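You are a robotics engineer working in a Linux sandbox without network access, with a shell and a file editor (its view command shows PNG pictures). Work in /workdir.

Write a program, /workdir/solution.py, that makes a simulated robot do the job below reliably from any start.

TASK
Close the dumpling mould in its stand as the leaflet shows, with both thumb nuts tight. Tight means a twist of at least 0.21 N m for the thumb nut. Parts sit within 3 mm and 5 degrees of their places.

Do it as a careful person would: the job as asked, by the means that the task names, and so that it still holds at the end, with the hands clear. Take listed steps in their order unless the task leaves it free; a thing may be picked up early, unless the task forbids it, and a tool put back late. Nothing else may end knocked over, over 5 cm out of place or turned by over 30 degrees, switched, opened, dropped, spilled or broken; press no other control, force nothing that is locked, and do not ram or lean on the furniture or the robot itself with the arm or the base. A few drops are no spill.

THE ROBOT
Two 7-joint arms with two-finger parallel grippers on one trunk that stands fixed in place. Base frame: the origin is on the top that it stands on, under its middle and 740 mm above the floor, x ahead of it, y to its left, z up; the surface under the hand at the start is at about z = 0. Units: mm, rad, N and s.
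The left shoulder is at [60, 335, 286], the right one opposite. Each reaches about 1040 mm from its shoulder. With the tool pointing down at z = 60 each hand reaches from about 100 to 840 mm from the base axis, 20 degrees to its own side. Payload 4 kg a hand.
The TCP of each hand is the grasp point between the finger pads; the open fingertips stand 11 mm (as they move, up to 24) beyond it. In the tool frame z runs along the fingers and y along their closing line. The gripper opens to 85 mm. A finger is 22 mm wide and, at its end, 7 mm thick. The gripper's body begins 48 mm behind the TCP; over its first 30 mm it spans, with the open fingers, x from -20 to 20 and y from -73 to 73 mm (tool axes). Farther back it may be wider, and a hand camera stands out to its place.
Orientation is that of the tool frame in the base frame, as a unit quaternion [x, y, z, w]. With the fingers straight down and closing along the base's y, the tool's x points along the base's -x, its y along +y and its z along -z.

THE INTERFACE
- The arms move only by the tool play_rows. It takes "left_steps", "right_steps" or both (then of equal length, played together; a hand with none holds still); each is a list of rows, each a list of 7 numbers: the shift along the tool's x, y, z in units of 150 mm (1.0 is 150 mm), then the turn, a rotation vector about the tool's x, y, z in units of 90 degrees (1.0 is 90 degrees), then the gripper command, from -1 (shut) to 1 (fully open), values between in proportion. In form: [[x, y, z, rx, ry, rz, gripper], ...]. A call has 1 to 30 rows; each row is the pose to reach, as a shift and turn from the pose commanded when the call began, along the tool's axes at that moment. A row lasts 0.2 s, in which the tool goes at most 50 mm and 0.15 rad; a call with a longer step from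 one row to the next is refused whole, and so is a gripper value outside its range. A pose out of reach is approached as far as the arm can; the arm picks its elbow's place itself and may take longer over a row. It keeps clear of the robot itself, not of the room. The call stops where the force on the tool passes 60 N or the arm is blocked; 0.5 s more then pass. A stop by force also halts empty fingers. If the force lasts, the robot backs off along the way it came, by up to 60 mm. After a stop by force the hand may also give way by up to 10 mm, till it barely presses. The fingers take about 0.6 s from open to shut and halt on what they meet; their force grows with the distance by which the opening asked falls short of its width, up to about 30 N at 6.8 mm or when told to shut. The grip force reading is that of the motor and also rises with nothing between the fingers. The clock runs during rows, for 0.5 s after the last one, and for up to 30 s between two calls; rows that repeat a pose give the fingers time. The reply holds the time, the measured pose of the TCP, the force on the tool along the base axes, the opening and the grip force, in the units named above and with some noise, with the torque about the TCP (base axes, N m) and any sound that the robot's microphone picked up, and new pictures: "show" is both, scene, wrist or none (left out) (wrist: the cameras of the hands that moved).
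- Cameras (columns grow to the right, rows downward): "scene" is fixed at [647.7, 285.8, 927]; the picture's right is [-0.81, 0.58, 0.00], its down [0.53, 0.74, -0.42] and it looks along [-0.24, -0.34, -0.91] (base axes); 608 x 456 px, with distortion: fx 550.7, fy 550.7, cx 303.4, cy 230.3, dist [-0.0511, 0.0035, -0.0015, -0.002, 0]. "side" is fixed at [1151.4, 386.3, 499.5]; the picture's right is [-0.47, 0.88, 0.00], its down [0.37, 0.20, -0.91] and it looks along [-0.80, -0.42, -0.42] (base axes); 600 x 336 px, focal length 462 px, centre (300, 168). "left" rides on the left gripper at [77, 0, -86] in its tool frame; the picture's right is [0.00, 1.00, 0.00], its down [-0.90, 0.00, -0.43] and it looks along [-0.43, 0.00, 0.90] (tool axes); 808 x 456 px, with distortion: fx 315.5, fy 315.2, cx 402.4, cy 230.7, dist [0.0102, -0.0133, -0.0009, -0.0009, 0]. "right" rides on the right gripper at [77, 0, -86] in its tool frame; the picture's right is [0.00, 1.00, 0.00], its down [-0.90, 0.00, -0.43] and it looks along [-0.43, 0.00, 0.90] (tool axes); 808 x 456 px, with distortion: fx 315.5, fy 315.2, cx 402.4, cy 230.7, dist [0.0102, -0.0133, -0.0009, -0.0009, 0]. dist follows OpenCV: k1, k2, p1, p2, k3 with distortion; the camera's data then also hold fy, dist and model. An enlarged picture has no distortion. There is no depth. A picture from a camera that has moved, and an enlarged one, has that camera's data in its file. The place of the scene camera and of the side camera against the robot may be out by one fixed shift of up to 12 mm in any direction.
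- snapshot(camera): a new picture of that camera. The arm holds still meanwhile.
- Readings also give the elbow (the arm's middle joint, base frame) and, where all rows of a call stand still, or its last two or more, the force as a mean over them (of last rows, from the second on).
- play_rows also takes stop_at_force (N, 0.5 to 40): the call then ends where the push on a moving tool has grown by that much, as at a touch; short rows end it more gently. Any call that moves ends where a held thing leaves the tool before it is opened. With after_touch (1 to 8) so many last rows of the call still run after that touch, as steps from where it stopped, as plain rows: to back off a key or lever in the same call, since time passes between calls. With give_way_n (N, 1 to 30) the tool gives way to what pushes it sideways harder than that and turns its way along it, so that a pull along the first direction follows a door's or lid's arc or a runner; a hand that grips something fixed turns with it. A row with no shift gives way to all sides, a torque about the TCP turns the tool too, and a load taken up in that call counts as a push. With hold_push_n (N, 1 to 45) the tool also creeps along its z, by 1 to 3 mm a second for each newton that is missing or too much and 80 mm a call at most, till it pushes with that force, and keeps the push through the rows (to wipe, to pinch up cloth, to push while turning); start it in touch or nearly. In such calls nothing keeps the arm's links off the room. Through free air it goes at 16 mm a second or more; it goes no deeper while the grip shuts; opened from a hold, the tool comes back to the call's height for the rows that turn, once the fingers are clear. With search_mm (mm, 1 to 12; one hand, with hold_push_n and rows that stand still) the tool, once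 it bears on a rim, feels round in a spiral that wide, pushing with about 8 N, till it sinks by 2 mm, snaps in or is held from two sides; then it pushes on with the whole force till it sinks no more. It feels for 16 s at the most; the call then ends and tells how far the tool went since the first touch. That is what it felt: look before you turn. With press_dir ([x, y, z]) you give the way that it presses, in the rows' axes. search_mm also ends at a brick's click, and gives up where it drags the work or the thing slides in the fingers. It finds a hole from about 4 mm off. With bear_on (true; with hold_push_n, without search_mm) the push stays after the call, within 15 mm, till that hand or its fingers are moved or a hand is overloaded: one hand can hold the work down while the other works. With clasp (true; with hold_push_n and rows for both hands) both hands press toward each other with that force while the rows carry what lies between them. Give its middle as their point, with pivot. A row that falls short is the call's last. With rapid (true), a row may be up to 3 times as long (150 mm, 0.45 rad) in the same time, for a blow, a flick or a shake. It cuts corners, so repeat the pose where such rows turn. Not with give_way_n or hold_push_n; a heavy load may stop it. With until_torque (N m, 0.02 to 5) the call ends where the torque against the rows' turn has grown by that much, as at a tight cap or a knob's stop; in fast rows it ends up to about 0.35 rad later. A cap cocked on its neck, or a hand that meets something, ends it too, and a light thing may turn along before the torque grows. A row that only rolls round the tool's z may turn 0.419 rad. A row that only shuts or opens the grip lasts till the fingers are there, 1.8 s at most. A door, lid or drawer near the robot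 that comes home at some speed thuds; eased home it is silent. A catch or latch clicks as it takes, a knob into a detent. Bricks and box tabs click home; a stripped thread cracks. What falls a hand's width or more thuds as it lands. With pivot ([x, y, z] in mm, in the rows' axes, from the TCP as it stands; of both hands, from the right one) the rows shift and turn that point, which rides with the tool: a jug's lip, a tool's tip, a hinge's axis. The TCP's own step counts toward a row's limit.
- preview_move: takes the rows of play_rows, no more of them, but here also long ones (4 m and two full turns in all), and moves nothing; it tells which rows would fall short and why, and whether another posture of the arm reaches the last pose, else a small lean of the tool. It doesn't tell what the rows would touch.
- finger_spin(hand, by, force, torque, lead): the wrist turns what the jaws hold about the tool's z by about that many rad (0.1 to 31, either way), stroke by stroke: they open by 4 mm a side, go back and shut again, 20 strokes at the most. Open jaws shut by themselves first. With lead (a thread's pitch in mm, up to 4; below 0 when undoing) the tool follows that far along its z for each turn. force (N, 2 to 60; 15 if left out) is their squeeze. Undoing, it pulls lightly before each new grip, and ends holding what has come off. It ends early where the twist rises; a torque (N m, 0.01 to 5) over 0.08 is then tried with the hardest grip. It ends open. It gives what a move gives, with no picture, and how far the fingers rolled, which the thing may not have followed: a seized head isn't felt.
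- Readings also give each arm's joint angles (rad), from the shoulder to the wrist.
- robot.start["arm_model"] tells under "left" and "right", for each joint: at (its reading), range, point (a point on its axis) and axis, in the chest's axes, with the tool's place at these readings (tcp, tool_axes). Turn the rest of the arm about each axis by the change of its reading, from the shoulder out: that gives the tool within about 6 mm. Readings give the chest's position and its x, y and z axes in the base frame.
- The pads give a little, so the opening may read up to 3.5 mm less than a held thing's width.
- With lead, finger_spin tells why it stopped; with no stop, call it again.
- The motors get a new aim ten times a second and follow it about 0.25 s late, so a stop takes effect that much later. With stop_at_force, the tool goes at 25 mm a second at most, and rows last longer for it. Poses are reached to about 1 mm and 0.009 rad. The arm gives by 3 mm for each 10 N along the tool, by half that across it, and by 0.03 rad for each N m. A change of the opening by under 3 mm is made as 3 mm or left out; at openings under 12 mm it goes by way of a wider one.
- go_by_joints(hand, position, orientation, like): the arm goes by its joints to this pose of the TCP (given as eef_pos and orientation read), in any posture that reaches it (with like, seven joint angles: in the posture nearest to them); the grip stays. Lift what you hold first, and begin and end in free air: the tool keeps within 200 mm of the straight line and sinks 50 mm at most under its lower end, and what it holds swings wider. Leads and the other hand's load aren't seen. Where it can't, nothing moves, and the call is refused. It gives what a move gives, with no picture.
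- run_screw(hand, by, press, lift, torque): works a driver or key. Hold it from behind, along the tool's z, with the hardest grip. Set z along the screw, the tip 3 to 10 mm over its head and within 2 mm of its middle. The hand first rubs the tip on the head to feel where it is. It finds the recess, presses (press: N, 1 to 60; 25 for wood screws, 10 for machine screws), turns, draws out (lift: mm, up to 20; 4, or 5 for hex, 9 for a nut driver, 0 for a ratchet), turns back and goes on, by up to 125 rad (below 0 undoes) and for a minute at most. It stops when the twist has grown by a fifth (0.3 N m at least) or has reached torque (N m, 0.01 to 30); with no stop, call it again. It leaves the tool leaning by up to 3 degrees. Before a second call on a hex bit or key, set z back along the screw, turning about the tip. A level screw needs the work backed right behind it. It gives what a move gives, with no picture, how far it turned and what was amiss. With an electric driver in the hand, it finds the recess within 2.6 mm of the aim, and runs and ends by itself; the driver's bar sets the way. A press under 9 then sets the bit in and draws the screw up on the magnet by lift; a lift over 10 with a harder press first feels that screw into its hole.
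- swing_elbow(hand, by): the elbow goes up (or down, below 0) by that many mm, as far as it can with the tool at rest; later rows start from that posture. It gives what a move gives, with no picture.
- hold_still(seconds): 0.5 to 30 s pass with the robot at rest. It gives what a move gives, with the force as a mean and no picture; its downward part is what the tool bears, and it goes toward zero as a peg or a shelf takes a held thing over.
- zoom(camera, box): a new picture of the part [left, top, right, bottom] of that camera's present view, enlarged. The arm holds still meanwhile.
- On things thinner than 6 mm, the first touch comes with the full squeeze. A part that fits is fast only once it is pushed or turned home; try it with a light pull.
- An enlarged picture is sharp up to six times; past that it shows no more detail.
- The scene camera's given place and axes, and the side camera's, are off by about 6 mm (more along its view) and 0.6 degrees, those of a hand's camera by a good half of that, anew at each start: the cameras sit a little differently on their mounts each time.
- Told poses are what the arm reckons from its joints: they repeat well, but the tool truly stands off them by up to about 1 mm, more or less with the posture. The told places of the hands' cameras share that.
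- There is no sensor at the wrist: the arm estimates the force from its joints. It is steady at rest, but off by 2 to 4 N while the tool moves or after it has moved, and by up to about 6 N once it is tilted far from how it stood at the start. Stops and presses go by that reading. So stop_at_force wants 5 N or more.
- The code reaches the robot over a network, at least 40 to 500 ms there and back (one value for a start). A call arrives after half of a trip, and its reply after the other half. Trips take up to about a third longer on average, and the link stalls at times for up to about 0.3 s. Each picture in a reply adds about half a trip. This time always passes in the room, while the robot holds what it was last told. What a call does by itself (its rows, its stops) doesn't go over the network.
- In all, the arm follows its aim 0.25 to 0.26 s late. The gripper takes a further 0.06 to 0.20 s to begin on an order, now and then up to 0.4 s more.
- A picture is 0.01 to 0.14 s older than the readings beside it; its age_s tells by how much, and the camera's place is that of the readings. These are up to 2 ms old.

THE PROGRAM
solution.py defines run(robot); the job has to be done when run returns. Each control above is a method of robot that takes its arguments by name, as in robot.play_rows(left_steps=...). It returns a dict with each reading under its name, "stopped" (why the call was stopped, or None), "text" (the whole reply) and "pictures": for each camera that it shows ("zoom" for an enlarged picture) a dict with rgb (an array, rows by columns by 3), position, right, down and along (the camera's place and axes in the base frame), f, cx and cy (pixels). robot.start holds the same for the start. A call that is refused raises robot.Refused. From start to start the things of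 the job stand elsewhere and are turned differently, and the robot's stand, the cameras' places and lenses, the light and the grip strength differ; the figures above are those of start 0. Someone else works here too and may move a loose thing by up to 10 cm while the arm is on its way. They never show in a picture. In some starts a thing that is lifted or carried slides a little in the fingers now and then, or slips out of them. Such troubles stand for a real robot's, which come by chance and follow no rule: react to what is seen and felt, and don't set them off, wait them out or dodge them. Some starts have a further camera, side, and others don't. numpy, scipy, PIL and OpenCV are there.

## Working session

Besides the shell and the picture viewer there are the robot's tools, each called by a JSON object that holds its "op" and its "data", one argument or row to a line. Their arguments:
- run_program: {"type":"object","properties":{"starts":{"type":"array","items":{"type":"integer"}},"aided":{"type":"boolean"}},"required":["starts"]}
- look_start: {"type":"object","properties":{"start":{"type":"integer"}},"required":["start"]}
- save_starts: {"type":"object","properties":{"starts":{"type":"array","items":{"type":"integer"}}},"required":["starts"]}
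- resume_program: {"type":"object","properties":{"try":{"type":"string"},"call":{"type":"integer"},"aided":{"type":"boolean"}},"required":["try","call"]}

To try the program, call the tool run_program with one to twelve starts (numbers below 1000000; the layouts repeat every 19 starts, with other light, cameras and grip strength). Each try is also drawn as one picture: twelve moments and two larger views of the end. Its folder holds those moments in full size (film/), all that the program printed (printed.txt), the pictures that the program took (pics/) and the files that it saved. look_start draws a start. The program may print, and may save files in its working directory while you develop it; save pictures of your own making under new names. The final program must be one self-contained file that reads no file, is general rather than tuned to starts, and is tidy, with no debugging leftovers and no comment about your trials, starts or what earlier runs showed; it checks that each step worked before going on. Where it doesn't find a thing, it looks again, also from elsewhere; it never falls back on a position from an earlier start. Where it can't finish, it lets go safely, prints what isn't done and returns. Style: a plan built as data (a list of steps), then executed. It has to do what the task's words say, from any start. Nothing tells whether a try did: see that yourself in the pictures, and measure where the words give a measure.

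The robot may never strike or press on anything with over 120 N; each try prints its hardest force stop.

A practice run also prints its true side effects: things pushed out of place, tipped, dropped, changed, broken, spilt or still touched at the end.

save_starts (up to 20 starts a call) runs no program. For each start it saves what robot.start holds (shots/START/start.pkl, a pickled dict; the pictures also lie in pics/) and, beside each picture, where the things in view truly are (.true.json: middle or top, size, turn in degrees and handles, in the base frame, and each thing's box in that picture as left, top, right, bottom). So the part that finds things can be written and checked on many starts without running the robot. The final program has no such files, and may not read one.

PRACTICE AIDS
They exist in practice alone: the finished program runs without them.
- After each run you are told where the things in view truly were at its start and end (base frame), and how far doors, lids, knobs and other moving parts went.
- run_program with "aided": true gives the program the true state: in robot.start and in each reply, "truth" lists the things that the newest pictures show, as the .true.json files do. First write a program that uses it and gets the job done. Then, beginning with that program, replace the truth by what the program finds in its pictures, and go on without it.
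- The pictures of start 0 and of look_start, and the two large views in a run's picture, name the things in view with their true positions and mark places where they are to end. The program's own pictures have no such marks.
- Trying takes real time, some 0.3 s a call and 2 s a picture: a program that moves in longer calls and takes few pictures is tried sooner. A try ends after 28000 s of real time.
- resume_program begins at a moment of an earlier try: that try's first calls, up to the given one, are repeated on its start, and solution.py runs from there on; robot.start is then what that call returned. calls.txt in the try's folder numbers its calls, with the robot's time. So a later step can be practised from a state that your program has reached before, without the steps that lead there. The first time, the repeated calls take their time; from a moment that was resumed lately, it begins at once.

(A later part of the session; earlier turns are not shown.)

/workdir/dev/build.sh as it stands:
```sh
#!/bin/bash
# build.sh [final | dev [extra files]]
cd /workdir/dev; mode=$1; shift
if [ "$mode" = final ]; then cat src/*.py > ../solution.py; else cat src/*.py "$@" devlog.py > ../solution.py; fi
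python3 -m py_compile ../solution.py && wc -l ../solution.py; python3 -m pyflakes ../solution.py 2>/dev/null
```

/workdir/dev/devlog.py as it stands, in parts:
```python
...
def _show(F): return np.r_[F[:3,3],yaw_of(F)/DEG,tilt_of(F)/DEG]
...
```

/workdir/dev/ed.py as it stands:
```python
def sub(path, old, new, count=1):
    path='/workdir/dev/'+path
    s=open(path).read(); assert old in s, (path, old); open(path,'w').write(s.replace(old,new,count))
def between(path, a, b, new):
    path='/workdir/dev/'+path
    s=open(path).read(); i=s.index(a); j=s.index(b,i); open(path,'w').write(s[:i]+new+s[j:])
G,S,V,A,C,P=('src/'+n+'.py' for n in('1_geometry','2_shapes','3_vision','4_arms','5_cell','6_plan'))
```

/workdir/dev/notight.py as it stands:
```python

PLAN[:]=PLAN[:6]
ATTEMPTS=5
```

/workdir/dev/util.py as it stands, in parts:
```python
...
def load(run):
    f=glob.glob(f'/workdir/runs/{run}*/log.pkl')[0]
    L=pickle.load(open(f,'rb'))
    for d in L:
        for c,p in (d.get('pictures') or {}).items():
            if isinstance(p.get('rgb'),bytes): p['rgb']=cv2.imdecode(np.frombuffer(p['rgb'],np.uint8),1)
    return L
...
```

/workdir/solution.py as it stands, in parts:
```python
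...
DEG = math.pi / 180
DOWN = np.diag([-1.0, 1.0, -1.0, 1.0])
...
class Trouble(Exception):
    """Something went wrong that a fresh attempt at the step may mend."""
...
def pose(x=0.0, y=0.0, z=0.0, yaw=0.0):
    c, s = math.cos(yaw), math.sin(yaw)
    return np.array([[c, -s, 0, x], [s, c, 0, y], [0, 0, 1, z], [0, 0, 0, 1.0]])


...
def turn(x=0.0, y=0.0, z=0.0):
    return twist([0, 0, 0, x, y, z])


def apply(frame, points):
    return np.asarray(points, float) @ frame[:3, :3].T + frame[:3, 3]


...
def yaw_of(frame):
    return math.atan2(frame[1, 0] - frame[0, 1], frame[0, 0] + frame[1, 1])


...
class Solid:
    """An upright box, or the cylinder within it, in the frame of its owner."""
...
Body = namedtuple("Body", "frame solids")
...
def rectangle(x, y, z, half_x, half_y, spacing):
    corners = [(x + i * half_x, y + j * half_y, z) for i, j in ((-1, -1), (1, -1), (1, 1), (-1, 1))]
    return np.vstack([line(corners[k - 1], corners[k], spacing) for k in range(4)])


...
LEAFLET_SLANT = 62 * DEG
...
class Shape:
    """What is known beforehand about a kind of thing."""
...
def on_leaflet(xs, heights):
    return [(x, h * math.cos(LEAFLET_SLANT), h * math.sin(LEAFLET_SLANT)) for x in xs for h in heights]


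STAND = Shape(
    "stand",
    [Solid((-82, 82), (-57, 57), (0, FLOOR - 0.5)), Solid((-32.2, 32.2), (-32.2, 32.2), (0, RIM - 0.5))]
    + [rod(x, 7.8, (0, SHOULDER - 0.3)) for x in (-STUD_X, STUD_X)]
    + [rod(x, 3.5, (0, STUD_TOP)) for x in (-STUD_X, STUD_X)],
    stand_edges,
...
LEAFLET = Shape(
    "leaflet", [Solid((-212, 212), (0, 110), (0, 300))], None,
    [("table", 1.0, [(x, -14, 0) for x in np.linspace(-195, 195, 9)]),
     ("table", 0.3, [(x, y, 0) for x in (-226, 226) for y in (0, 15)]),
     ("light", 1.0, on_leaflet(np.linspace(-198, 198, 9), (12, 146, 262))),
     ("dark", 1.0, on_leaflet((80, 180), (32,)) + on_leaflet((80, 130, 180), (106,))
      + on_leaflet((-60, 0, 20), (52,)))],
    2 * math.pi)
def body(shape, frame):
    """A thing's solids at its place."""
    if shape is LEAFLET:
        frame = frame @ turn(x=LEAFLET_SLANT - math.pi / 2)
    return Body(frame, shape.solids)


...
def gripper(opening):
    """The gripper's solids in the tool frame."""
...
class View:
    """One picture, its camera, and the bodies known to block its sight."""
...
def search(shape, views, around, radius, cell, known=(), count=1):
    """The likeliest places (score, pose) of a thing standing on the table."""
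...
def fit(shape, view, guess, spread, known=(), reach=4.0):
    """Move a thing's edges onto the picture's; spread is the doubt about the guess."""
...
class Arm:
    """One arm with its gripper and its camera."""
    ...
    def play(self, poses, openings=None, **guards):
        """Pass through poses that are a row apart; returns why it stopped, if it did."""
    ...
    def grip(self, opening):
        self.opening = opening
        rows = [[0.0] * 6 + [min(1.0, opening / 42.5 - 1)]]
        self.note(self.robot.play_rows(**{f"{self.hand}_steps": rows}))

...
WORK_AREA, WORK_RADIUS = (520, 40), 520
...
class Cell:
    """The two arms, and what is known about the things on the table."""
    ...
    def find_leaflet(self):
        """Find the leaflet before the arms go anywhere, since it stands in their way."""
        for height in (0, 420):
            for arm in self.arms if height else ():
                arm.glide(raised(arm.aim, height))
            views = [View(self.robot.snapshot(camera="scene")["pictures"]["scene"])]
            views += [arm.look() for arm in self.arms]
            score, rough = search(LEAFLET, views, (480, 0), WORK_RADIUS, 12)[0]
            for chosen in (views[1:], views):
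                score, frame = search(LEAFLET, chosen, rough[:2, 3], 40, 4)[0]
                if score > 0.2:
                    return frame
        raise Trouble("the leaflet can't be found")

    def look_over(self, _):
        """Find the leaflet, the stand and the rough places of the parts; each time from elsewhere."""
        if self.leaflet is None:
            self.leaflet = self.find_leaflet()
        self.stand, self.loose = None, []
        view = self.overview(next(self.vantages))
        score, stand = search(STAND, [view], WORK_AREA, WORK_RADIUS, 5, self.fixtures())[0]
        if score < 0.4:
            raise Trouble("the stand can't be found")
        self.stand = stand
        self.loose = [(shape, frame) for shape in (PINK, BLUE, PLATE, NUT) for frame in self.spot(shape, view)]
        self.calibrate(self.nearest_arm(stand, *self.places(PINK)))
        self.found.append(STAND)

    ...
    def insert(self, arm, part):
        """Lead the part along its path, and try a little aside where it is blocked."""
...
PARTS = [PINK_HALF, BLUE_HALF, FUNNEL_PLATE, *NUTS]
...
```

```bash
cd /workdir/dev; cat > t_leaf.py <<'EOF'
import sys,time,pickle,json,glob; sys.path.insert(0,'/workdir')
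from solution import *
np.set_printoptions(suppress=True,precision=2,linewidth=200)
class R: pass
for s in sys.argv[1:]:
    r=R(); r.start=pickle.load(open(f'/workdir/shots/{s}/start.pkl','rb'))
    T={t['name']:t for t in json.load(open(glob.glob(f'/workdir/shots/{s}/pics/*scene*.true.json')[0]))['things']}
    arms=[Arm(r,h) for h in('left','right')]; p=r.start['pictures']
    views=[View(p['scene'])]+[View(p[a.hand],None,[Body(a.tool,gripper(a.gap))]) for a in arms]
    s0,rough=search(LEAFLET,views,(480,0),WORK_RADIUS,12)[0]
    out=[]
    L=T['leaflet']; tr=pose(*L['centre'][:2],0,L['yaw']*DEG)
    for ch in (views[1:],views):
        sc,f=search(LEAFLET,ch,rough[:2,3],40,4)[0]; e=inv(tr)@f
        out.append(f'{sc:.2f} {np.r_[e[:2,3],yaw_of(e)/DEG]}')
    st=search(STAND,views[:1],WORK_AREA,WORK_RADIUS,5,[body(LEAFLET,f)],2)
    print(s,f'{s0:.2f}',*out,'stand',[(round(a,2),round(norm(b[:2,3]-T['mould stand']['centre'][:2]))) for a,b in st] if 'mould stand' in T else None, [round(a.tool[2,3]) for a in arms])
EOF
python3 t_leaf.py $(seq 0 18)
```

```text
0 0.39 0.57 [-26.65 -94.37  -0.33] 0.68 [-10.97 -99.48  -1.8 ] stand [(0.79, 25), (0.38, 91)] [245, 346]
1 0.37 0.68 [-10.68 -95.43  -0.57] 0.54 [  1.32 -95.01  -0.57] stand [(0.84, 17), (0.41, 273)] [275, 286]
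2 0.48 0.68 [-16.57 -98.64  -0.57] 0.73 [ -4.57 -98.22  -2.04] stand [(0.81, 12), (0.38, 381)] [291, 331]
3 0.47 0.46 [-10.66 -94.83  -0.27] 0.70 [-10.52 -86.83  -0.27] stand [(0.77, 11), (0.38, 111)] [293, 246]
4 0.49 0.65 [ -3.87 -92.92  -0.8 ] 0.84 [ -7.86 -92.72  -0.8 ] stand [(0.81, 5), (0.46, 281)] [331, 291]
5 0.53 0.28 [ -2.18 -92.24   0.8 ] 0.88 [ -2.18 -92.24  -0.67] stand [(0.75, 16), (0.38, 98)] [274, 244]
6 0.47 0.53 [ -8.36 -94.16  -1.94] 0.75 [-12.36 -94.23  -1.94] stand [(0.81, 16), (0.32, 375)] [289, 277]
7 0.45 0.66 [ -3.88 -97.25  -0.76] 0.73 [-11.82 -96.28  -2.22] stand [(0.8, 9), (0.35, 370)] [337, 330]
8 0.52 0.67 [ -9.71 -94.4   -1.67] 0.87 [  2.42 -97.98  -0.2 ] stand [(0.82, 11), (0.37, 229)] [322, 290]
9 0.48 0.72 [ -7.  -95.   -1.1] 0.86 [-15.  -95.   -1.1] stand [(0.81, 14), (0.33, 126)] [256, 294]
10 0.35 0.75 [ -1.75 -93.12  -0.2 ] 0.59 [ -9.89 -89.4   -1.67] stand [(0.77, 12), (0.33, 105)] [342, 308]
11 0.38 0.47 [-13.49 -90.08  -2.33] 0.72 [-14.33 -98.04  -0.86] stand [(0.81, 19), (0.42, 427)] [275, 329]
12 0.60 0.73 [ -3.24 -99.97   0.31] 0.94 [ -7.02 -95.76  -1.16] stand [(0.8, 1), (0.33, 114)] [269, 262]
13 0.55 0.68 [ -6.38 -93.13  -1.57] 0.87 [-10.31 -97.19  -1.57] stand [(0.78, 10), (0.4, 286)] [312, 290]
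14 0.51 0.71 [ -5.06 -99.6   -0.04] 0.86 [ -1.07 -99.32  -0.04] stand [(0.8, 8), (0.37, 489)] [325, 272]
15 0.52 0.49 [  0.43 -90.02  -0.27] 0.86 [-11.64 -93.81  -0.27] stand [(0.78, 13), (0.37, 669)] [311, 315]
16 0.33 0.65 [ -3.35 -95.47  -1.51] 0.45 [ -7.06 -99.74  -0.04] stand [(0.79, 25), (0.39, 378)] [258, 312]
17 0.47 0.71 [  1.71 -90.03  -1.04] 0.88 [  1.71 -90.03  -1.04] stand [(0.79, 6), (0.34, 105)] [253, 317]
18 0.56 0.75 [ -4.38 -93.09  -0.1 ] 0.80 [ -4.45 -89.09  -0.1 ] stand [(0.78, 14), (0.4, 470)] [352, 329]
```

{"op": "save_starts", "data": {
  "starts": [100,101,102,103,104,105,106,107,108,109,110,111,112,113,114,115,116,117,118,119]
}}

```text
shots/100: start.pkl, pics/000_scene.true.json, pics/000_right.true.json, pics/000_left.true.json, pics/000_side.true.json
shots/101: start.pkl, pics/000_scene.true.json, pics/000_right.true.json, pics/000_left.true.json, pics/000_side.true.json
shots/102: start.pkl, pics/000_scene.true.json, pics/000_right.true.json, pics/000_left.true.json, pics/000_side.true.json
shots/103: start.pkl, pics/000_scene.true.json, pics/000_right.true.json, pics/000_left.true.json, pics/000_side.true.json
shots/104: start.pkl, pics/000_scene.true.json, pics/000_right.true.json, pics/000_left.true.json, pics/000_side.true.json
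shots/105: start.pkl, pics/000_scene.true.json, pics/000_right.true.json, pics/000_left.true.json, pics/000_side.true.json
shots/106: start.pkl, pics/000_scene.true.json, pics/000_right.true.json, pics/000_left.true.json, pics/000_side.true.json
shots/107: start.pkl, pics/000_scene.true.json, pics/000_right.true.json, pics/000_left.true.json, pics/000_side.true.json
shots/108: start.pkl, pics/000_scene.true.json, pics/000_right.true.json, pics/000_left.true.json, pics/000_side.true.json
shots/109: start.pkl, pics/000_scene.true.json, pics/000_right.true.json, pics/000_left.true.json, pics/000_side.true.json
shots/110: start.pkl, pics/000_scene.true.json, pics/000_right.true.json, pics/000_left.true.json, pics/000_side.true.json
shots/111: start.pkl, pics/000_scene.true.json, pics/000_right.true.json, pics/000_left.true.json, pics/000_side.true.json
shots/112: start.pkl, pics/000_scene.true.json, pics/000_right.true.json, pics/000_left.true.json, pics/000_side.true.json
shots/113: start.pkl, pics/000_scene.true.json, pics/000_right.true.json, pics/000_left.true.json, pics/000_side.true.json
shots/114: start.pkl, pics/000_scene.true.json, pics/000_right.true.json, pics/000_left.true.json, pics/000_side.true.json
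shots/115: start.pkl, pics/000_scene.true.json, pics/000_right.true.json, pics/000_left.true.json, pics/000_side.true.json
shots/116: start.pkl, pics/000_scene.true.json, pics/000_right.true.json, pics/000_left.true.json, pics/000_side.true.json
shots/117: start.pkl, pics/000_scene.true.json, pics/000_right.true.json, pics/000_left.true.json, pics/000_side.true.json
shots/118: start.pkl, pics/000_scene.true.json, pics/000_right.true.json, pics/000_left.true.json, pics/000_side.true.json
shots/119: start.pkl, pics/000_scene.true.json, pics/000_right.true.json, pics/000_left.true.json, pics/000_side.true.json
```

```bash
cd /workdir/dev; python3 - <<'EOF'
from ed import *
sub(S,'''STAND = Shape(''','''def leaflet_edges(eye):
    edges = rectangle(0, 150, 0, 210, 150, 8)
    return np.hstack([apply(turn(x=LEAFLET_SLANT), part) for part in (edges[:, :3], edges[:, 3:])])


STAND = Shape(''')
sub(S,'''(0, 110), (0, 300))], None,''','''(0, 110), (0, 300))], leaflet_edges,''')
EOF
./build.sh final; cat > t_leaf.py <<'EOF'
import sys,time,pickle,json,glob; sys.path.insert(0,'/workdir')
from solution import *
np.set_printoptions(suppress=True,precision=1,linewidth=200)
class R: pass
for s in sys.argv[1:]:
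    r=R(); r.start=pickle.load(open(f'/workdir/shots/{s}/start.pkl','rb'))
    T={t['name']:t for t in json.load(open(glob.glob(f'/workdir/shots/{s}/pics/*scene*.true.json')[0]))['things']}
    arms=[Arm(r,h) for h in('left','right')]; p=r.start['pictures']
    views=[View(p['scene'])]+[View(p[a.hand],None,[Body(a.tool,gripper(a.gap))]) for a in arms]
    s0,rough=search(LEAFLET,views,(480,0),WORK_RADIUS,12)[0]
    L=T['leaflet']; tr=pose(*L['centre'][:2],0,L['yaw']*DEG)@pose(y=-96)
    def err(f): e=inv(tr)@f; return np.r_[e[:3,3],yaw_of(e)/DEG]
    sc,f=search(LEAFLET,views,rough[:2,3],40,4)[0]
    out=[f'{sc:.2f} {err(f)}']
    for v in views:
        g=fit(LEAFLET,v,f,(15,15,3,.005,.005,.03),reach=20)
        out.append(f'| q{g.quality:.2f} n{g.count} {err(g.frame)}')
        if g.quality>.5 and g.count>20: f=pose(*g.frame[:2,3],0,yaw_of(g.frame))
    print(s,f'{s0:.2f}',*out,'=>',err(f))
EOF
python3 t_leaf.py $(seq 0 18) $(seq 100 119)
```

```text
1563 ../solution.py
0 0.39 0.68 [-11.   -3.5   0.   -1.8] | q0.75 n124 [-17.6 -11.9   1.9  -0.5] | q0.62 n31 [-14.7  -1.7   0.4  -0.1] | q0.70 n69 [-6.9  2.7  1.3  0.1] => [-6.9  2.7  0.   0.1]
1 0.37 0.54 [ 1.3  1.   0.  -0.6] | q0.53 n82 [-0.9  4.1 -0.8 -1.7] | q0.86 n77 [-2.6 -2.3 -0.9  0.2] | q0.97 n56 [-5.   4.6  0.2  0.7] => [-5.   4.6  0.   0.7]
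2 0.48 0.73 [-4.6 -2.2  0.  -2. ] | q0.73 n119 [ 6.8 -2.   0.5 -0.2] | q0.74 n64 [ 4.1  1.3  0.1 -0.1] | q0.82 n87 [-4.5 -4.  -1.9  0.3] => [-4.5 -4.   0.   0.3]
3 0.47 0.70 [-10.5   9.2   0.   -0.3] | q0.74 n97 [-9.3 17.9  1.3  0.1] | q0.90 n55 [ 2.4  9.9 -0.7  0.1] | q0.92 n49 [ 6.6  1.9 -0.2 -0.1] => [ 6.6  1.9  0.  -0.1]
4 0.49 0.84 [-7.9  3.3  0.  -0.8] | q0.76 n120 [-2.3 11.1  0.5 -0.4] | q0.39 n23 [-3.9 11.4  0.   1.2] | q0.51 n47 [0.2 8.7 1.  1.3] => [0.2 8.7 0.  1.3]
5 0.53 0.88 [-2.2  3.8  0.  -0.7] | q0.63 n97 [ 4.9 11.1 -1.  -0.5] | q0.97 n32 [ 6.6  5.9 -0.3 -0.4] | q0.82 n42 [11.   0.3 -0.1 -0.2] => [11.   0.3  0.  -0.2]
6 0.47 0.75 [-12.4   1.8   0.   -1.9] | q0.86 n95 [-16.4   4.5   0.9  -0.6] | q0.57 n35 [-7.7  5.5 -0.3  1.6] | q0.90 n19 [-10.8   9.4   0.1   0.8] => [-7.7  5.5  0.   1.6]
7 0.45 0.73 [-11.8  -0.3   0.   -2.2] | q0.90 n92 [-12.4  -0.8  -0.2  -0.5] | q0.59 n44 [-0.8  7.6  0.7  0.9] | q0.49 n45 [-6.  12.   0.5  2.1] => [-0.8  7.6  0.   0.9]
8 0.52 0.87 [ 2.4 -2.   0.  -0.2] | q0.64 n99 [ 8.5  1.3 -1.8  0.1] | q0.80 n59 [-1.7  9.   1.9  0.4] | q0.54 n37 [-0.4  4.2 -0.1  1.7] => [-0.4  4.2  0.   1.7]
9 0.48 0.86 [-15.    1.    0.   -1.1] | q0.84 n118 [-12.    0.5  -0.3  -0. ] | q0.96 n51 [1.6 2.7 0.3 0.1] | q0.88 n84 [-6.4  2.1 -0.  -0. ] => [-6.4  2.1  0.  -0. ]
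10 0.35 0.59 [-9.9  6.6  0.  -1.7] | q0.68 n123 [ 0.5 14.6 -1.4 -0.3] | q0.92 n72 [-5.7  6.3 -1.7 -0.1] | q0.69 n65 [ 0.7 12.1  1.2  0.2] => [ 0.7 12.1  0.   0.2]
11 0.38 0.72 [-14.3  -2.    0.   -0.9] | q0.75 n112 [-18.5  -5.7  -0.3   0. ] | q0.64 n27 [-9.9  9.8  0.5  0.4] | q0.71 n63 [-1.8  3.1  2.9 -0.3] => [-1.8  3.1  0.  -0.3]
12 0.60 0.94 [-7.   0.2  0.  -1.2] | q0.67 n121 [-2.2  1.4  1.   0.3] | q0.49 n42 [-0.7  5.2 -0.8  2.8] | q0.90 n47 [-2.7 -1.1 -0.   0.3] => [-2.7 -1.1  0.   0.3]
13 0.55 0.87 [-10.3  -1.2   0.   -1.6] | q0.76 n97 [-11.5   3.5  -0.7  -0.6] | q0.42 n34 [-8.9  8.5  0.7  1. ] | q0.98 n58 [-17.1   3.6   0.1  -0.6] => [-17.1   3.6   0.   -0.6]
14 0.51 0.86 [-1.1 -3.3  0.  -0. ] | q0.56 n82 [0.4 0.6 0.1 0.2] | q0.80 n86 [ 1.4  1.1 -1.4  0.2] | q0.87 n84 [-8.8  0.4 -1.3 -0.1] => [-8.8  0.4  0.  -0.1]
15 0.52 0.86 [-11.6   2.2   0.   -0.3] | q0.71 n124 [-10.1   1.6   0.3   0.3] | q0.85 n50 [-5.5  1.1 -0.1  0.4] | q0.78 n66 [ 5.1  4.9 -0.4  0.2] => [5.1 4.9 0.  0.2]
16 0.33 0.45 [-7.1 -3.7  0.  -0. ] | q0.51 n57 [-10.7  11.7   0.3   0.2] | q0.56 n40 [-0.9  9.8  0.2  1.8] | q0.44 n41 [ 4.2  4.1 -0.6  2.5] => [-0.9  9.8  0.   1.8]
17 0.47 0.88 [ 1.7  6.   0.  -1. ] | q0.72 n111 [4.6 9.6 1.1 0.9] | q0.54 n41 [ 4.5 15.  -0.3  1.6] | q0.53 n30 [ 0.1 15.1  0.1  2.6] => [ 0.1 15.1  0.   2.6]
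18 0.56 0.80 [-4.4  6.9  0.  -0.1] | q0.67 n117 [-7.8 18.9 -0.7  0.4] | q0.54 n37 [-6.8 20.3 -1.2 -0.5] | q0.60 n56 [-12.3  22.6   0.7   0.4] => [-12.3  22.6   0.    0.4]
100 0.49 0.77 [ 2.2 -4.   0.  -0.7] | q0.70 n119 [-3.  -8.1  1.3  0. ] | q0.00 n0 [-3.  -8.1  0.   0. ] | q0.96 n53 [-3.2  0.7  0.1  0.1] => [-3.2  0.7  0.   0.1]
101 0.30 0.51 [-0.3 -2.   0.   1. ] | q0.64 n79 [ 1.6 -6.3 -0.2  1.7] | q0.70 n31 [-4.2  5.6 -0.   2.5] | q0.58 n15 [-5.4 12.4  0.3  2.4] => [-4.2  5.6  0.   2.5]
102 0.39 0.62 [ 1.4 -5.7  0.  -1.2] | q0.74 n122 [  4.6 -17.2  -1.8   0.7] | q0.81 n79 [ 8.9 -1.6  0.1  0.2] | q0.72 n57 [11.7  5.3  0.4  0.1] => [11.7  5.3  0.   0.1]
103 0.45 0.79 [-1.6 -2.1  0.  -0.2] | q0.62 n93 [-7.3 -7.9 -0.2  0.1] | q0.87 n61 [-0.5  9.6  0.5 -0.2] | q0.51 n37 [15.3  7.8  1.9  1.5] => [15.3  7.8  0.   1.5]
104 0.45 0.69 [-3.  -3.   0.  -1.1] | q0.82 n87 [ 0.4  2.3 -0.2  0. ] | q0.48 n44 [0.3 5.4 0.  1.8] | q0.57 n58 [2.1 6.  0.3 1.9] => [2.1 6.  0.  1.9]
105 0.39 0.57 [-1.8  2.9  0.  -0.2] | q0.69 n122 [-2.8 18.8  2.   0.4] | q0.38 n26 [-1.5 14.3 -0.2  1.9] | q0.66 n79 [-9.3 11.2 -0.4 -0.3] => [-9.3 11.2  0.  -0.3]
106 0.32 0.53 [-21.4   6.8   0.   -0.9] | q0.59 n106 [-15.4  14.2   2.1  -0.2] | q0.79 n53 [-4.6  7.8 -0.6 -0.4] | q0.84 n54 [-3.6  2.6 -0.1 -0.5] => [-3.6  2.6  0.  -0.5]
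107 0.51 0.76 [-10.8   4.4   0.   -1.2] | q0.75 n118 [-6.5  5.5  0.2  0.7] | q0.62 n41 [-6.2  5.4 -0.6  1.8] | q0.91 n72 [-20.3   9.   -1.3   0.1] => [-20.3   9.    0.    0.1]
108 0.41 0.64 [ 5.6  2.1  0.  -1.6] | q0.64 n92 [11.6  9.3  0.8 -0.1] | q0.56 n42 [10.8  7.8  0.   2.1] | q0.45 n44 [1.  9.9 0.7 2.3] => [10.8  7.8  0.   2.1]
109 0.48 0.85 [-9.1 -3.9  0.  -0. ] | q0.72 n130 [-12.9  -3.3  -1.8   0.3] | q0.93 n71 [3.  2.9 0.1 0. ] | q0.62 n55 [1.1 2.1 1.4 1. ] => [1.1 2.1 0.  1. ]
110 0.31 0.45 [-4.  10.1  0.  -4.2] | q0.41 n65 [ 2.7 13.6 -0.3 -4.4] | q0.58 n30 [ 4.9  8.5 -0.3 -2.3] | q0.66 n71 [-3.4 15.1 -0.6 -0.7] => [-3.4 15.1  0.  -0.7]
111 0.54 0.82 [-11.1  -4.    0.   -0. ] | q0.67 n108 [-19.1   3.1   0.    0.2] | q0.51 n58 [ 1.1 -0.4 -1.1  1.6] | q0.43 n43 [-0.6  7.8 -0.   2.4] => [ 1.1 -0.4  0.   1.6]
112 0.45 0.71 [-5.6 -6.4  0.   0.4] | q0.56 n86 [ -5.1 -13.7  -1.    0.7] | q0.71 n66 [-2.4  2.7 -3.1  0.8] | q0.86 n55 [ 2.9  3.7 -0.1  0.7] => [2.9 3.7 0.  0.7]
113 0.64 0.93 [-4.4  2.9  0.  -0.1] | q0.80 n118 [-0.4  7.4  0.7 -0.2] | q0.44 n28 [-10.1  11.1  -0.    2.5] | q0.95 n84 [-1.1  0.2 -0.   0.1] => [-1.1  0.2  0.   0.1]
114 0.29 0.47 [  4.4 -12.6   0.   -1.8] | q0.60 n67 [ 8.7 -6.7  0.7 -0.6] | q0.78 n52 [10.7  7.3  0.5  0.4] | q0.29 n17 [ 6.3 15.6  0.2  0.3] => [10.7  7.3  0.   0.4]
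115 0.58 0.92 [-2.7  0.8  0.  -0.6] | q0.70 n126 [-4.7  2.   1.1  0.1] | q0.55 n52 [ 3.   6.2 -2.   2.5] | q0.43 n35 [-0.6  7.1  0.5  2.9] => [3.  6.2 0.  2.5]
116 0.52 0.79 [-8.7  1.6  0.  -2. ] | q0.74 n117 [-4.7  1.1 -0.5 -0.6] | q0.47 n42 [-5.6  9.1 -1.7  1.9] | q0.82 n84 [-7.3  4.2 -0.3 -0.1] => [-7.3  4.2  0.  -0.1]
117 0.51 0.84 [-10.7  -2.8   0.   -0.3] | q0.76 n113 [-16.3  -0.3  -0.3   0. ] | q0.95 n21 [-5.8 -4.3 -0.5  0.1] | q0.78 n63 [-1.7  0.  -1.  -0.1] => [-1.7  0.   0.  -0.1]
118 0.45 0.72 [-3.5 10.1  0.  -0.8] | q0.67 n97 [-4.1 19.2  0.6  0.3] | q0.79 n44 [-3.2 10.5 -0.5 -0.3] | q0.60 n57 [-2.3  9.6  0.3  1.1] => [-2.3  9.6  0.   1.1]
119 0.51 0.77 [ 2.2 -4.   0.  -0.7] | q0.76 n127 [ -2.9 -10.5   0.8  -0.2] | q0.91 n59 [-2.9  7.6  0.7 -0.2] | q0.98 n52 [ 0.1  3.6 -0.1  0.1] => [0.1 3.6 0.  0.1]
```

```bash
cd /workdir/dev; python3 - <<'EOF'
from ed import *
between(S,'def leaflet_edges','STAND = Shape(','')
sub(S,'''[Solid((-212, 212), (0, 110), (0, 300))], leaflet_edges,''','''[Solid((-220, 220), (0, 110), (0, 305))], None,''')
sub(S,'''on_leaflet((80, 180), (32,)) + on_leaflet((80, 130, 180), (106,))
      + on_leaflet((-60, 0, 20), (52,)))],''','''on_leaflet((74, 174), (32,)) + on_leaflet((74, 124, 174), (106,))
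      + on_leaflet((-66, -6, 14), (52,)))],''')
between(C,'''            score, rough = search(LEAFLET''','''        raise Trouble("the leaflet''','''            score, frame = search(LEAFLET, views, (480, 0), WORK_RADIUS, 12)[0]
            if score > 0.2:
                frame = search(LEAFLET, views, frame[:2, 3], 40, 4)[0][1]
                score, closer = search(LEAFLET, views[1:], frame[:2, 3], 8, 4)[0]
                return closer if score > 0.35 else frame
''')
sub(C,'''        if score < 0.4:
            raise Trouble("the stand can't''','''        if score < 0.55:
            raise Trouble("the stand can't''')
EOF
./build.sh final; cat > t_leaf.py <<'EOF'
import sys,time,pickle,json,glob; sys.path.insert(0,'/workdir')
from solution import *
np.set_printoptions(suppress=True,precision=1,linewidth=200)
class R:
    def snapshot(s,camera): return s.start
E=[]
for s in sys.argv[1:]:
    r=R(); r.start=pickle.load(open(f'/workdir/shots/{s}/start.pkl','rb'))
    T={t['name']:t for t in json.load(open(glob.glob(f'/workdir/shots/{s}/pics/*scene*.true.json')[0]))['things']}
    L=T['leaflet']; tr=pose(*L['centre'][:2],0,L['yaw']*DEG)@pose(y=-96)
    e=inv(tr)@Cell(r,PARTS).find_leaflet(); E.append(np.r_[e[:2,3],yaw_of(e)/DEG])
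E=np.array(E); print(E.mean(0),E.std(0),E.min(0),E.max(0))
EOF
python3 t_leaf.py $(seq 0 18) $(seq 100 119)
cat > faults.py <<'EOF'

# ---- fault injection
import random as _rnd
_DROPS={}; _follow=Arm.follow; _lowered=lowered; _R=[None]
def lowered(arm,route,bodies):
    return route if _R[0].random()<HIGH else _lowered(arm,route,bodies)
def _f(arm,poses):
    if _R[0] is None: _R[0]=_rnd.Random(float(arm.robot.start['left_eef_pos'][0])+SEED)
    r=_R[0]
    if arm.load and len(poses)>5:
        name=arm.load.shape.name; n=_DROPS.get(name,0)
        if n<(2 if name=='thumb nut' else 1) and r.random()<CHANCE:
            _DROPS[name]=n+1; k=r.randrange(len(poses)//3,len(poses)); w=arm.load.width; arm.load=None
            P=(poses+poses[-1:]*3)[:k+3]
            arm.play(P,[0]*(k-1)+[w+25]*4); arm.grip(0) if arm.tool[2,3]>120 else None
            raise Trouble(f'INJECTED drop of the {name} at {_show(arm.tool@DOWN)}')
    return _follow(arm,poses)
Arm.follow=_f
EOF
echo "HIGH,CHANCE,SEED=0.6,0.8,1" > par.py; ./build.sh dev notight.py par.py faults.py
```

```text
1558 ../solution.py
[-3.3  0.8 -0.8] [4.7 2.8 0.9] [-12.6  -4.2  -2.7] [6.2 6.1 1. ]
1677 ../solution.py
```

{"op": "run_program", "data": {
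  "starts": [0,1,2,17],
  "aided": true
}}

```text
start 0: the program ran to its end; ended at 669 s after 324 calls; force stops 0; side effects: none; picture: runs/021_start0/film.png
truly, at the start (base frame, mm): mould stand middle [545.0, 20.0, 41.0], turned 73.0 degrees; pink mould half middle [711.0, 18.0, 26.0], turned 73.0 degrees; blue mould half middle [402.0, 8.0, 26.0], turned -103.0 degrees; funnel plate middle [613.0, -150.0, 16.0], turned 179.0 degrees; thumb nut middle [355.0, -93.0, 9.0], turned -91.0 degrees; thumb nut middle [318.0, -29.0, 9.0], turned 61.0 degrees; leaflet middle [444.0, -324.0, 133.0], turned -176.0 degrees
truly, at the end (base frame, mm): mould stand middle [545.0, 20.0, 41.0], turned 73.0 degrees; pink mould half middle [542.0, 8.0, 40.0], turned 73.0 degrees; blue mould half middle [550.0, 32.0, 40.0], turned -107.0 degrees; funnel plate middle [546.0, 19.0, 82.0], turned -107.0 degrees; thumb nut middle [464.0, -114.0, 9.0], turned -102.0 degrees; thumb nut middle [560.0, 70.0, 88.0], turned 79.0 degrees; leaflet middle [445.0, -311.0, 133.0], turned -175.0 degrees
Could not put the pink half in the stand: INJECTED drop of the pink half at [ 546.5   -73.7   144.3  -106.77   12.2 ].
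Could not put the pink half in the stand: the pink half has moved.
Could not slide the blue half down beside it: INJECTED drop of the blue half at [ 550.1    34.2   124.7  -106.51    0.51].
Could not slide the blue half down beside it: the right arm was stopped: stopped in row 14 (right hand): the arm was blocked (upper arm on something outside); the commanded pose is now the measured one.
Could not lay the funnel plate on: INJECTED drop of the funnel plate at [ 565.6   -28.1   145.2  -166.67    0.34].
Could not start the first thumb nut: INJECTED drop of the thumb nut at [493.7  -43.6  129.2  -40.86   0.26].
Could not start the first thumb nut: INJECTED drop of the thumb nut at [408.2  -34.1   64.7  109.89  23.77].
Could not start the first thumb nut: the thumb nut by the pink half can't be seated as it is held.
Could not start the first thumb nut: the right arm has no clear way to its goal.
Could not start the first thumb nut: the right arm was stopped: it fell short of its goal.
Could not take the hands clear: the right arm has no clear way to its goal.
Not done: start the first thumb nut.
cpu 320 calls 324

start 1: the program ran to its end; ended at 160 s after 99 calls; force stops 0; side effects: none; picture: runs/021_start1/film.png
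truly, at the start (base frame, mm): mould stand middle [278.0, 51.0, 41.0], turned -109.0 degrees; pink mould half middle [247.0, 301.0, 26.0], turned -153.0 degrees; blue mould half middle [384.0, 194.0, 26.0], turned -72.0 degrees; funnel plate middle [345.0, 446.0, 16.0], turned 82.0 degrees; thumb nut middle [265.0, -204.0, 9.0], turned 109.0 degrees; thumb nut middle [456.0, 65.0, 9.0], turned 79.0 degrees; leaflet middle [627.0, 182.0, 133.0], turned -92.0 degrees
truly, at the end (base frame, mm): mould stand middle [278.0, 51.0, 41.0], turned -109.0 degrees; pink mould half middle [282.0, 63.0, 40.0], turned -109.0 degrees; blue mould half middle [358.0, 181.0, 26.0], turned 80.0 degrees; funnel plate middle [345.0, 446.0, 16.0], turned 82.0 degrees; thumb nut middle [265.0, -204.0, 9.0], turned 109.0 degrees; thumb nut middle [456.0, 65.0, 9.0], turned 79.0 degrees; leaflet middle [627.0, 182.0, 133.0], turned -92.0 degrees
Could not put the pink half in the stand: INJECTED drop of the pink half at [ 277.5    96.5   144.2  -114.75    0.26].
Could not slide the blue half down beside it: INJECTED drop of the blue half at [ 310.8    89.6   144.7  -156.35    0.11].
Could not slide the blue half down beside it: the right arm was stopped: it fell short of its goal.
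Could not slide the blue half down beside it: the right arm was stopped: it fell short of its goal.
Could not slide the blue half down beside it: the right arm was stopped: it fell short of its goal.
Could not slide the blue half down beside it: the right arm was stopped: it fell short of its goal.
Could not take the hands clear: the right arm has no clear way to its goal.
Not done: slide the blue half down beside it.
Not done: lay the funnel plate on.
Not done: start the first thumb nut.
Not done: start the second thumb nut.
cpu 28 calls 99

start 2: the simulator could not run this start; take another

start 17: the program ran to its end; ended at 84 s after 48 calls; force stops 0; side effects: none; picture: runs/021_start17/film.png
truly, at the start (base frame, mm): mould stand middle [303.0, 141.0, 41.0], turned -7.0 degrees; pink mould half middle [254.0, 318.0, 26.0], turned -131.0 degrees; blue mould half middle [430.0, -96.0, 26.0], turned 160.0 degrees; funnel plate middle [430.0, 338.0, 16.0], turned 107.0 degrees; thumb nut middle [507.0, -1.0, 9.0], turned 72.0 degrees; thumb nut middle [298.0, 22.0, 9.0], turned -133.0 degrees; leaflet middle [662.0, 221.0, 133.0], turned -93.0 degrees
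truly, at the end (base frame, mm): mould stand middle [303.0, 141.0, 41.0], turned -7.0 degrees; pink mould half middle [269.0, 315.0, 26.0], turned -50.0 degrees; blue mould half middle [430.0, -96.0, 26.0], turned 160.0 degrees; funnel plate middle [430.0, 338.0, 16.0], turned 107.0 degrees; thumb nut middle [507.0, -1.0, 9.0], turned 72.0 degrees; thumb nut middle [298.0, 22.0, 9.0], turned -133.0 degrees
Could not put the pink half in the stand: INJECTED drop of the pink half at [280.2  197.1  144.5  -46.05   0.11].
Could not put the pink half in the stand: the right arm was stopped: it fell short of its goal.
Could not put the pink half in the stand: the right arm was stopped: it fell short of its goal.
Could not put the pink half in the stand: the right arm was stopped: it fell short of its goal.
Could not put the pink half in the stand: the right arm was stopped: it fell short of its goal.
Could not take the hands clear: the right arm was stopped: it fell short of its goal.
Not done: put the pink half in the stand.
Not done: slide the blue half down beside it.
Not done: lay the funnel plate on.
Not done: start the first thumb nut.
Not done: start the second thumb nut.
cpu 7 calls 48
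```

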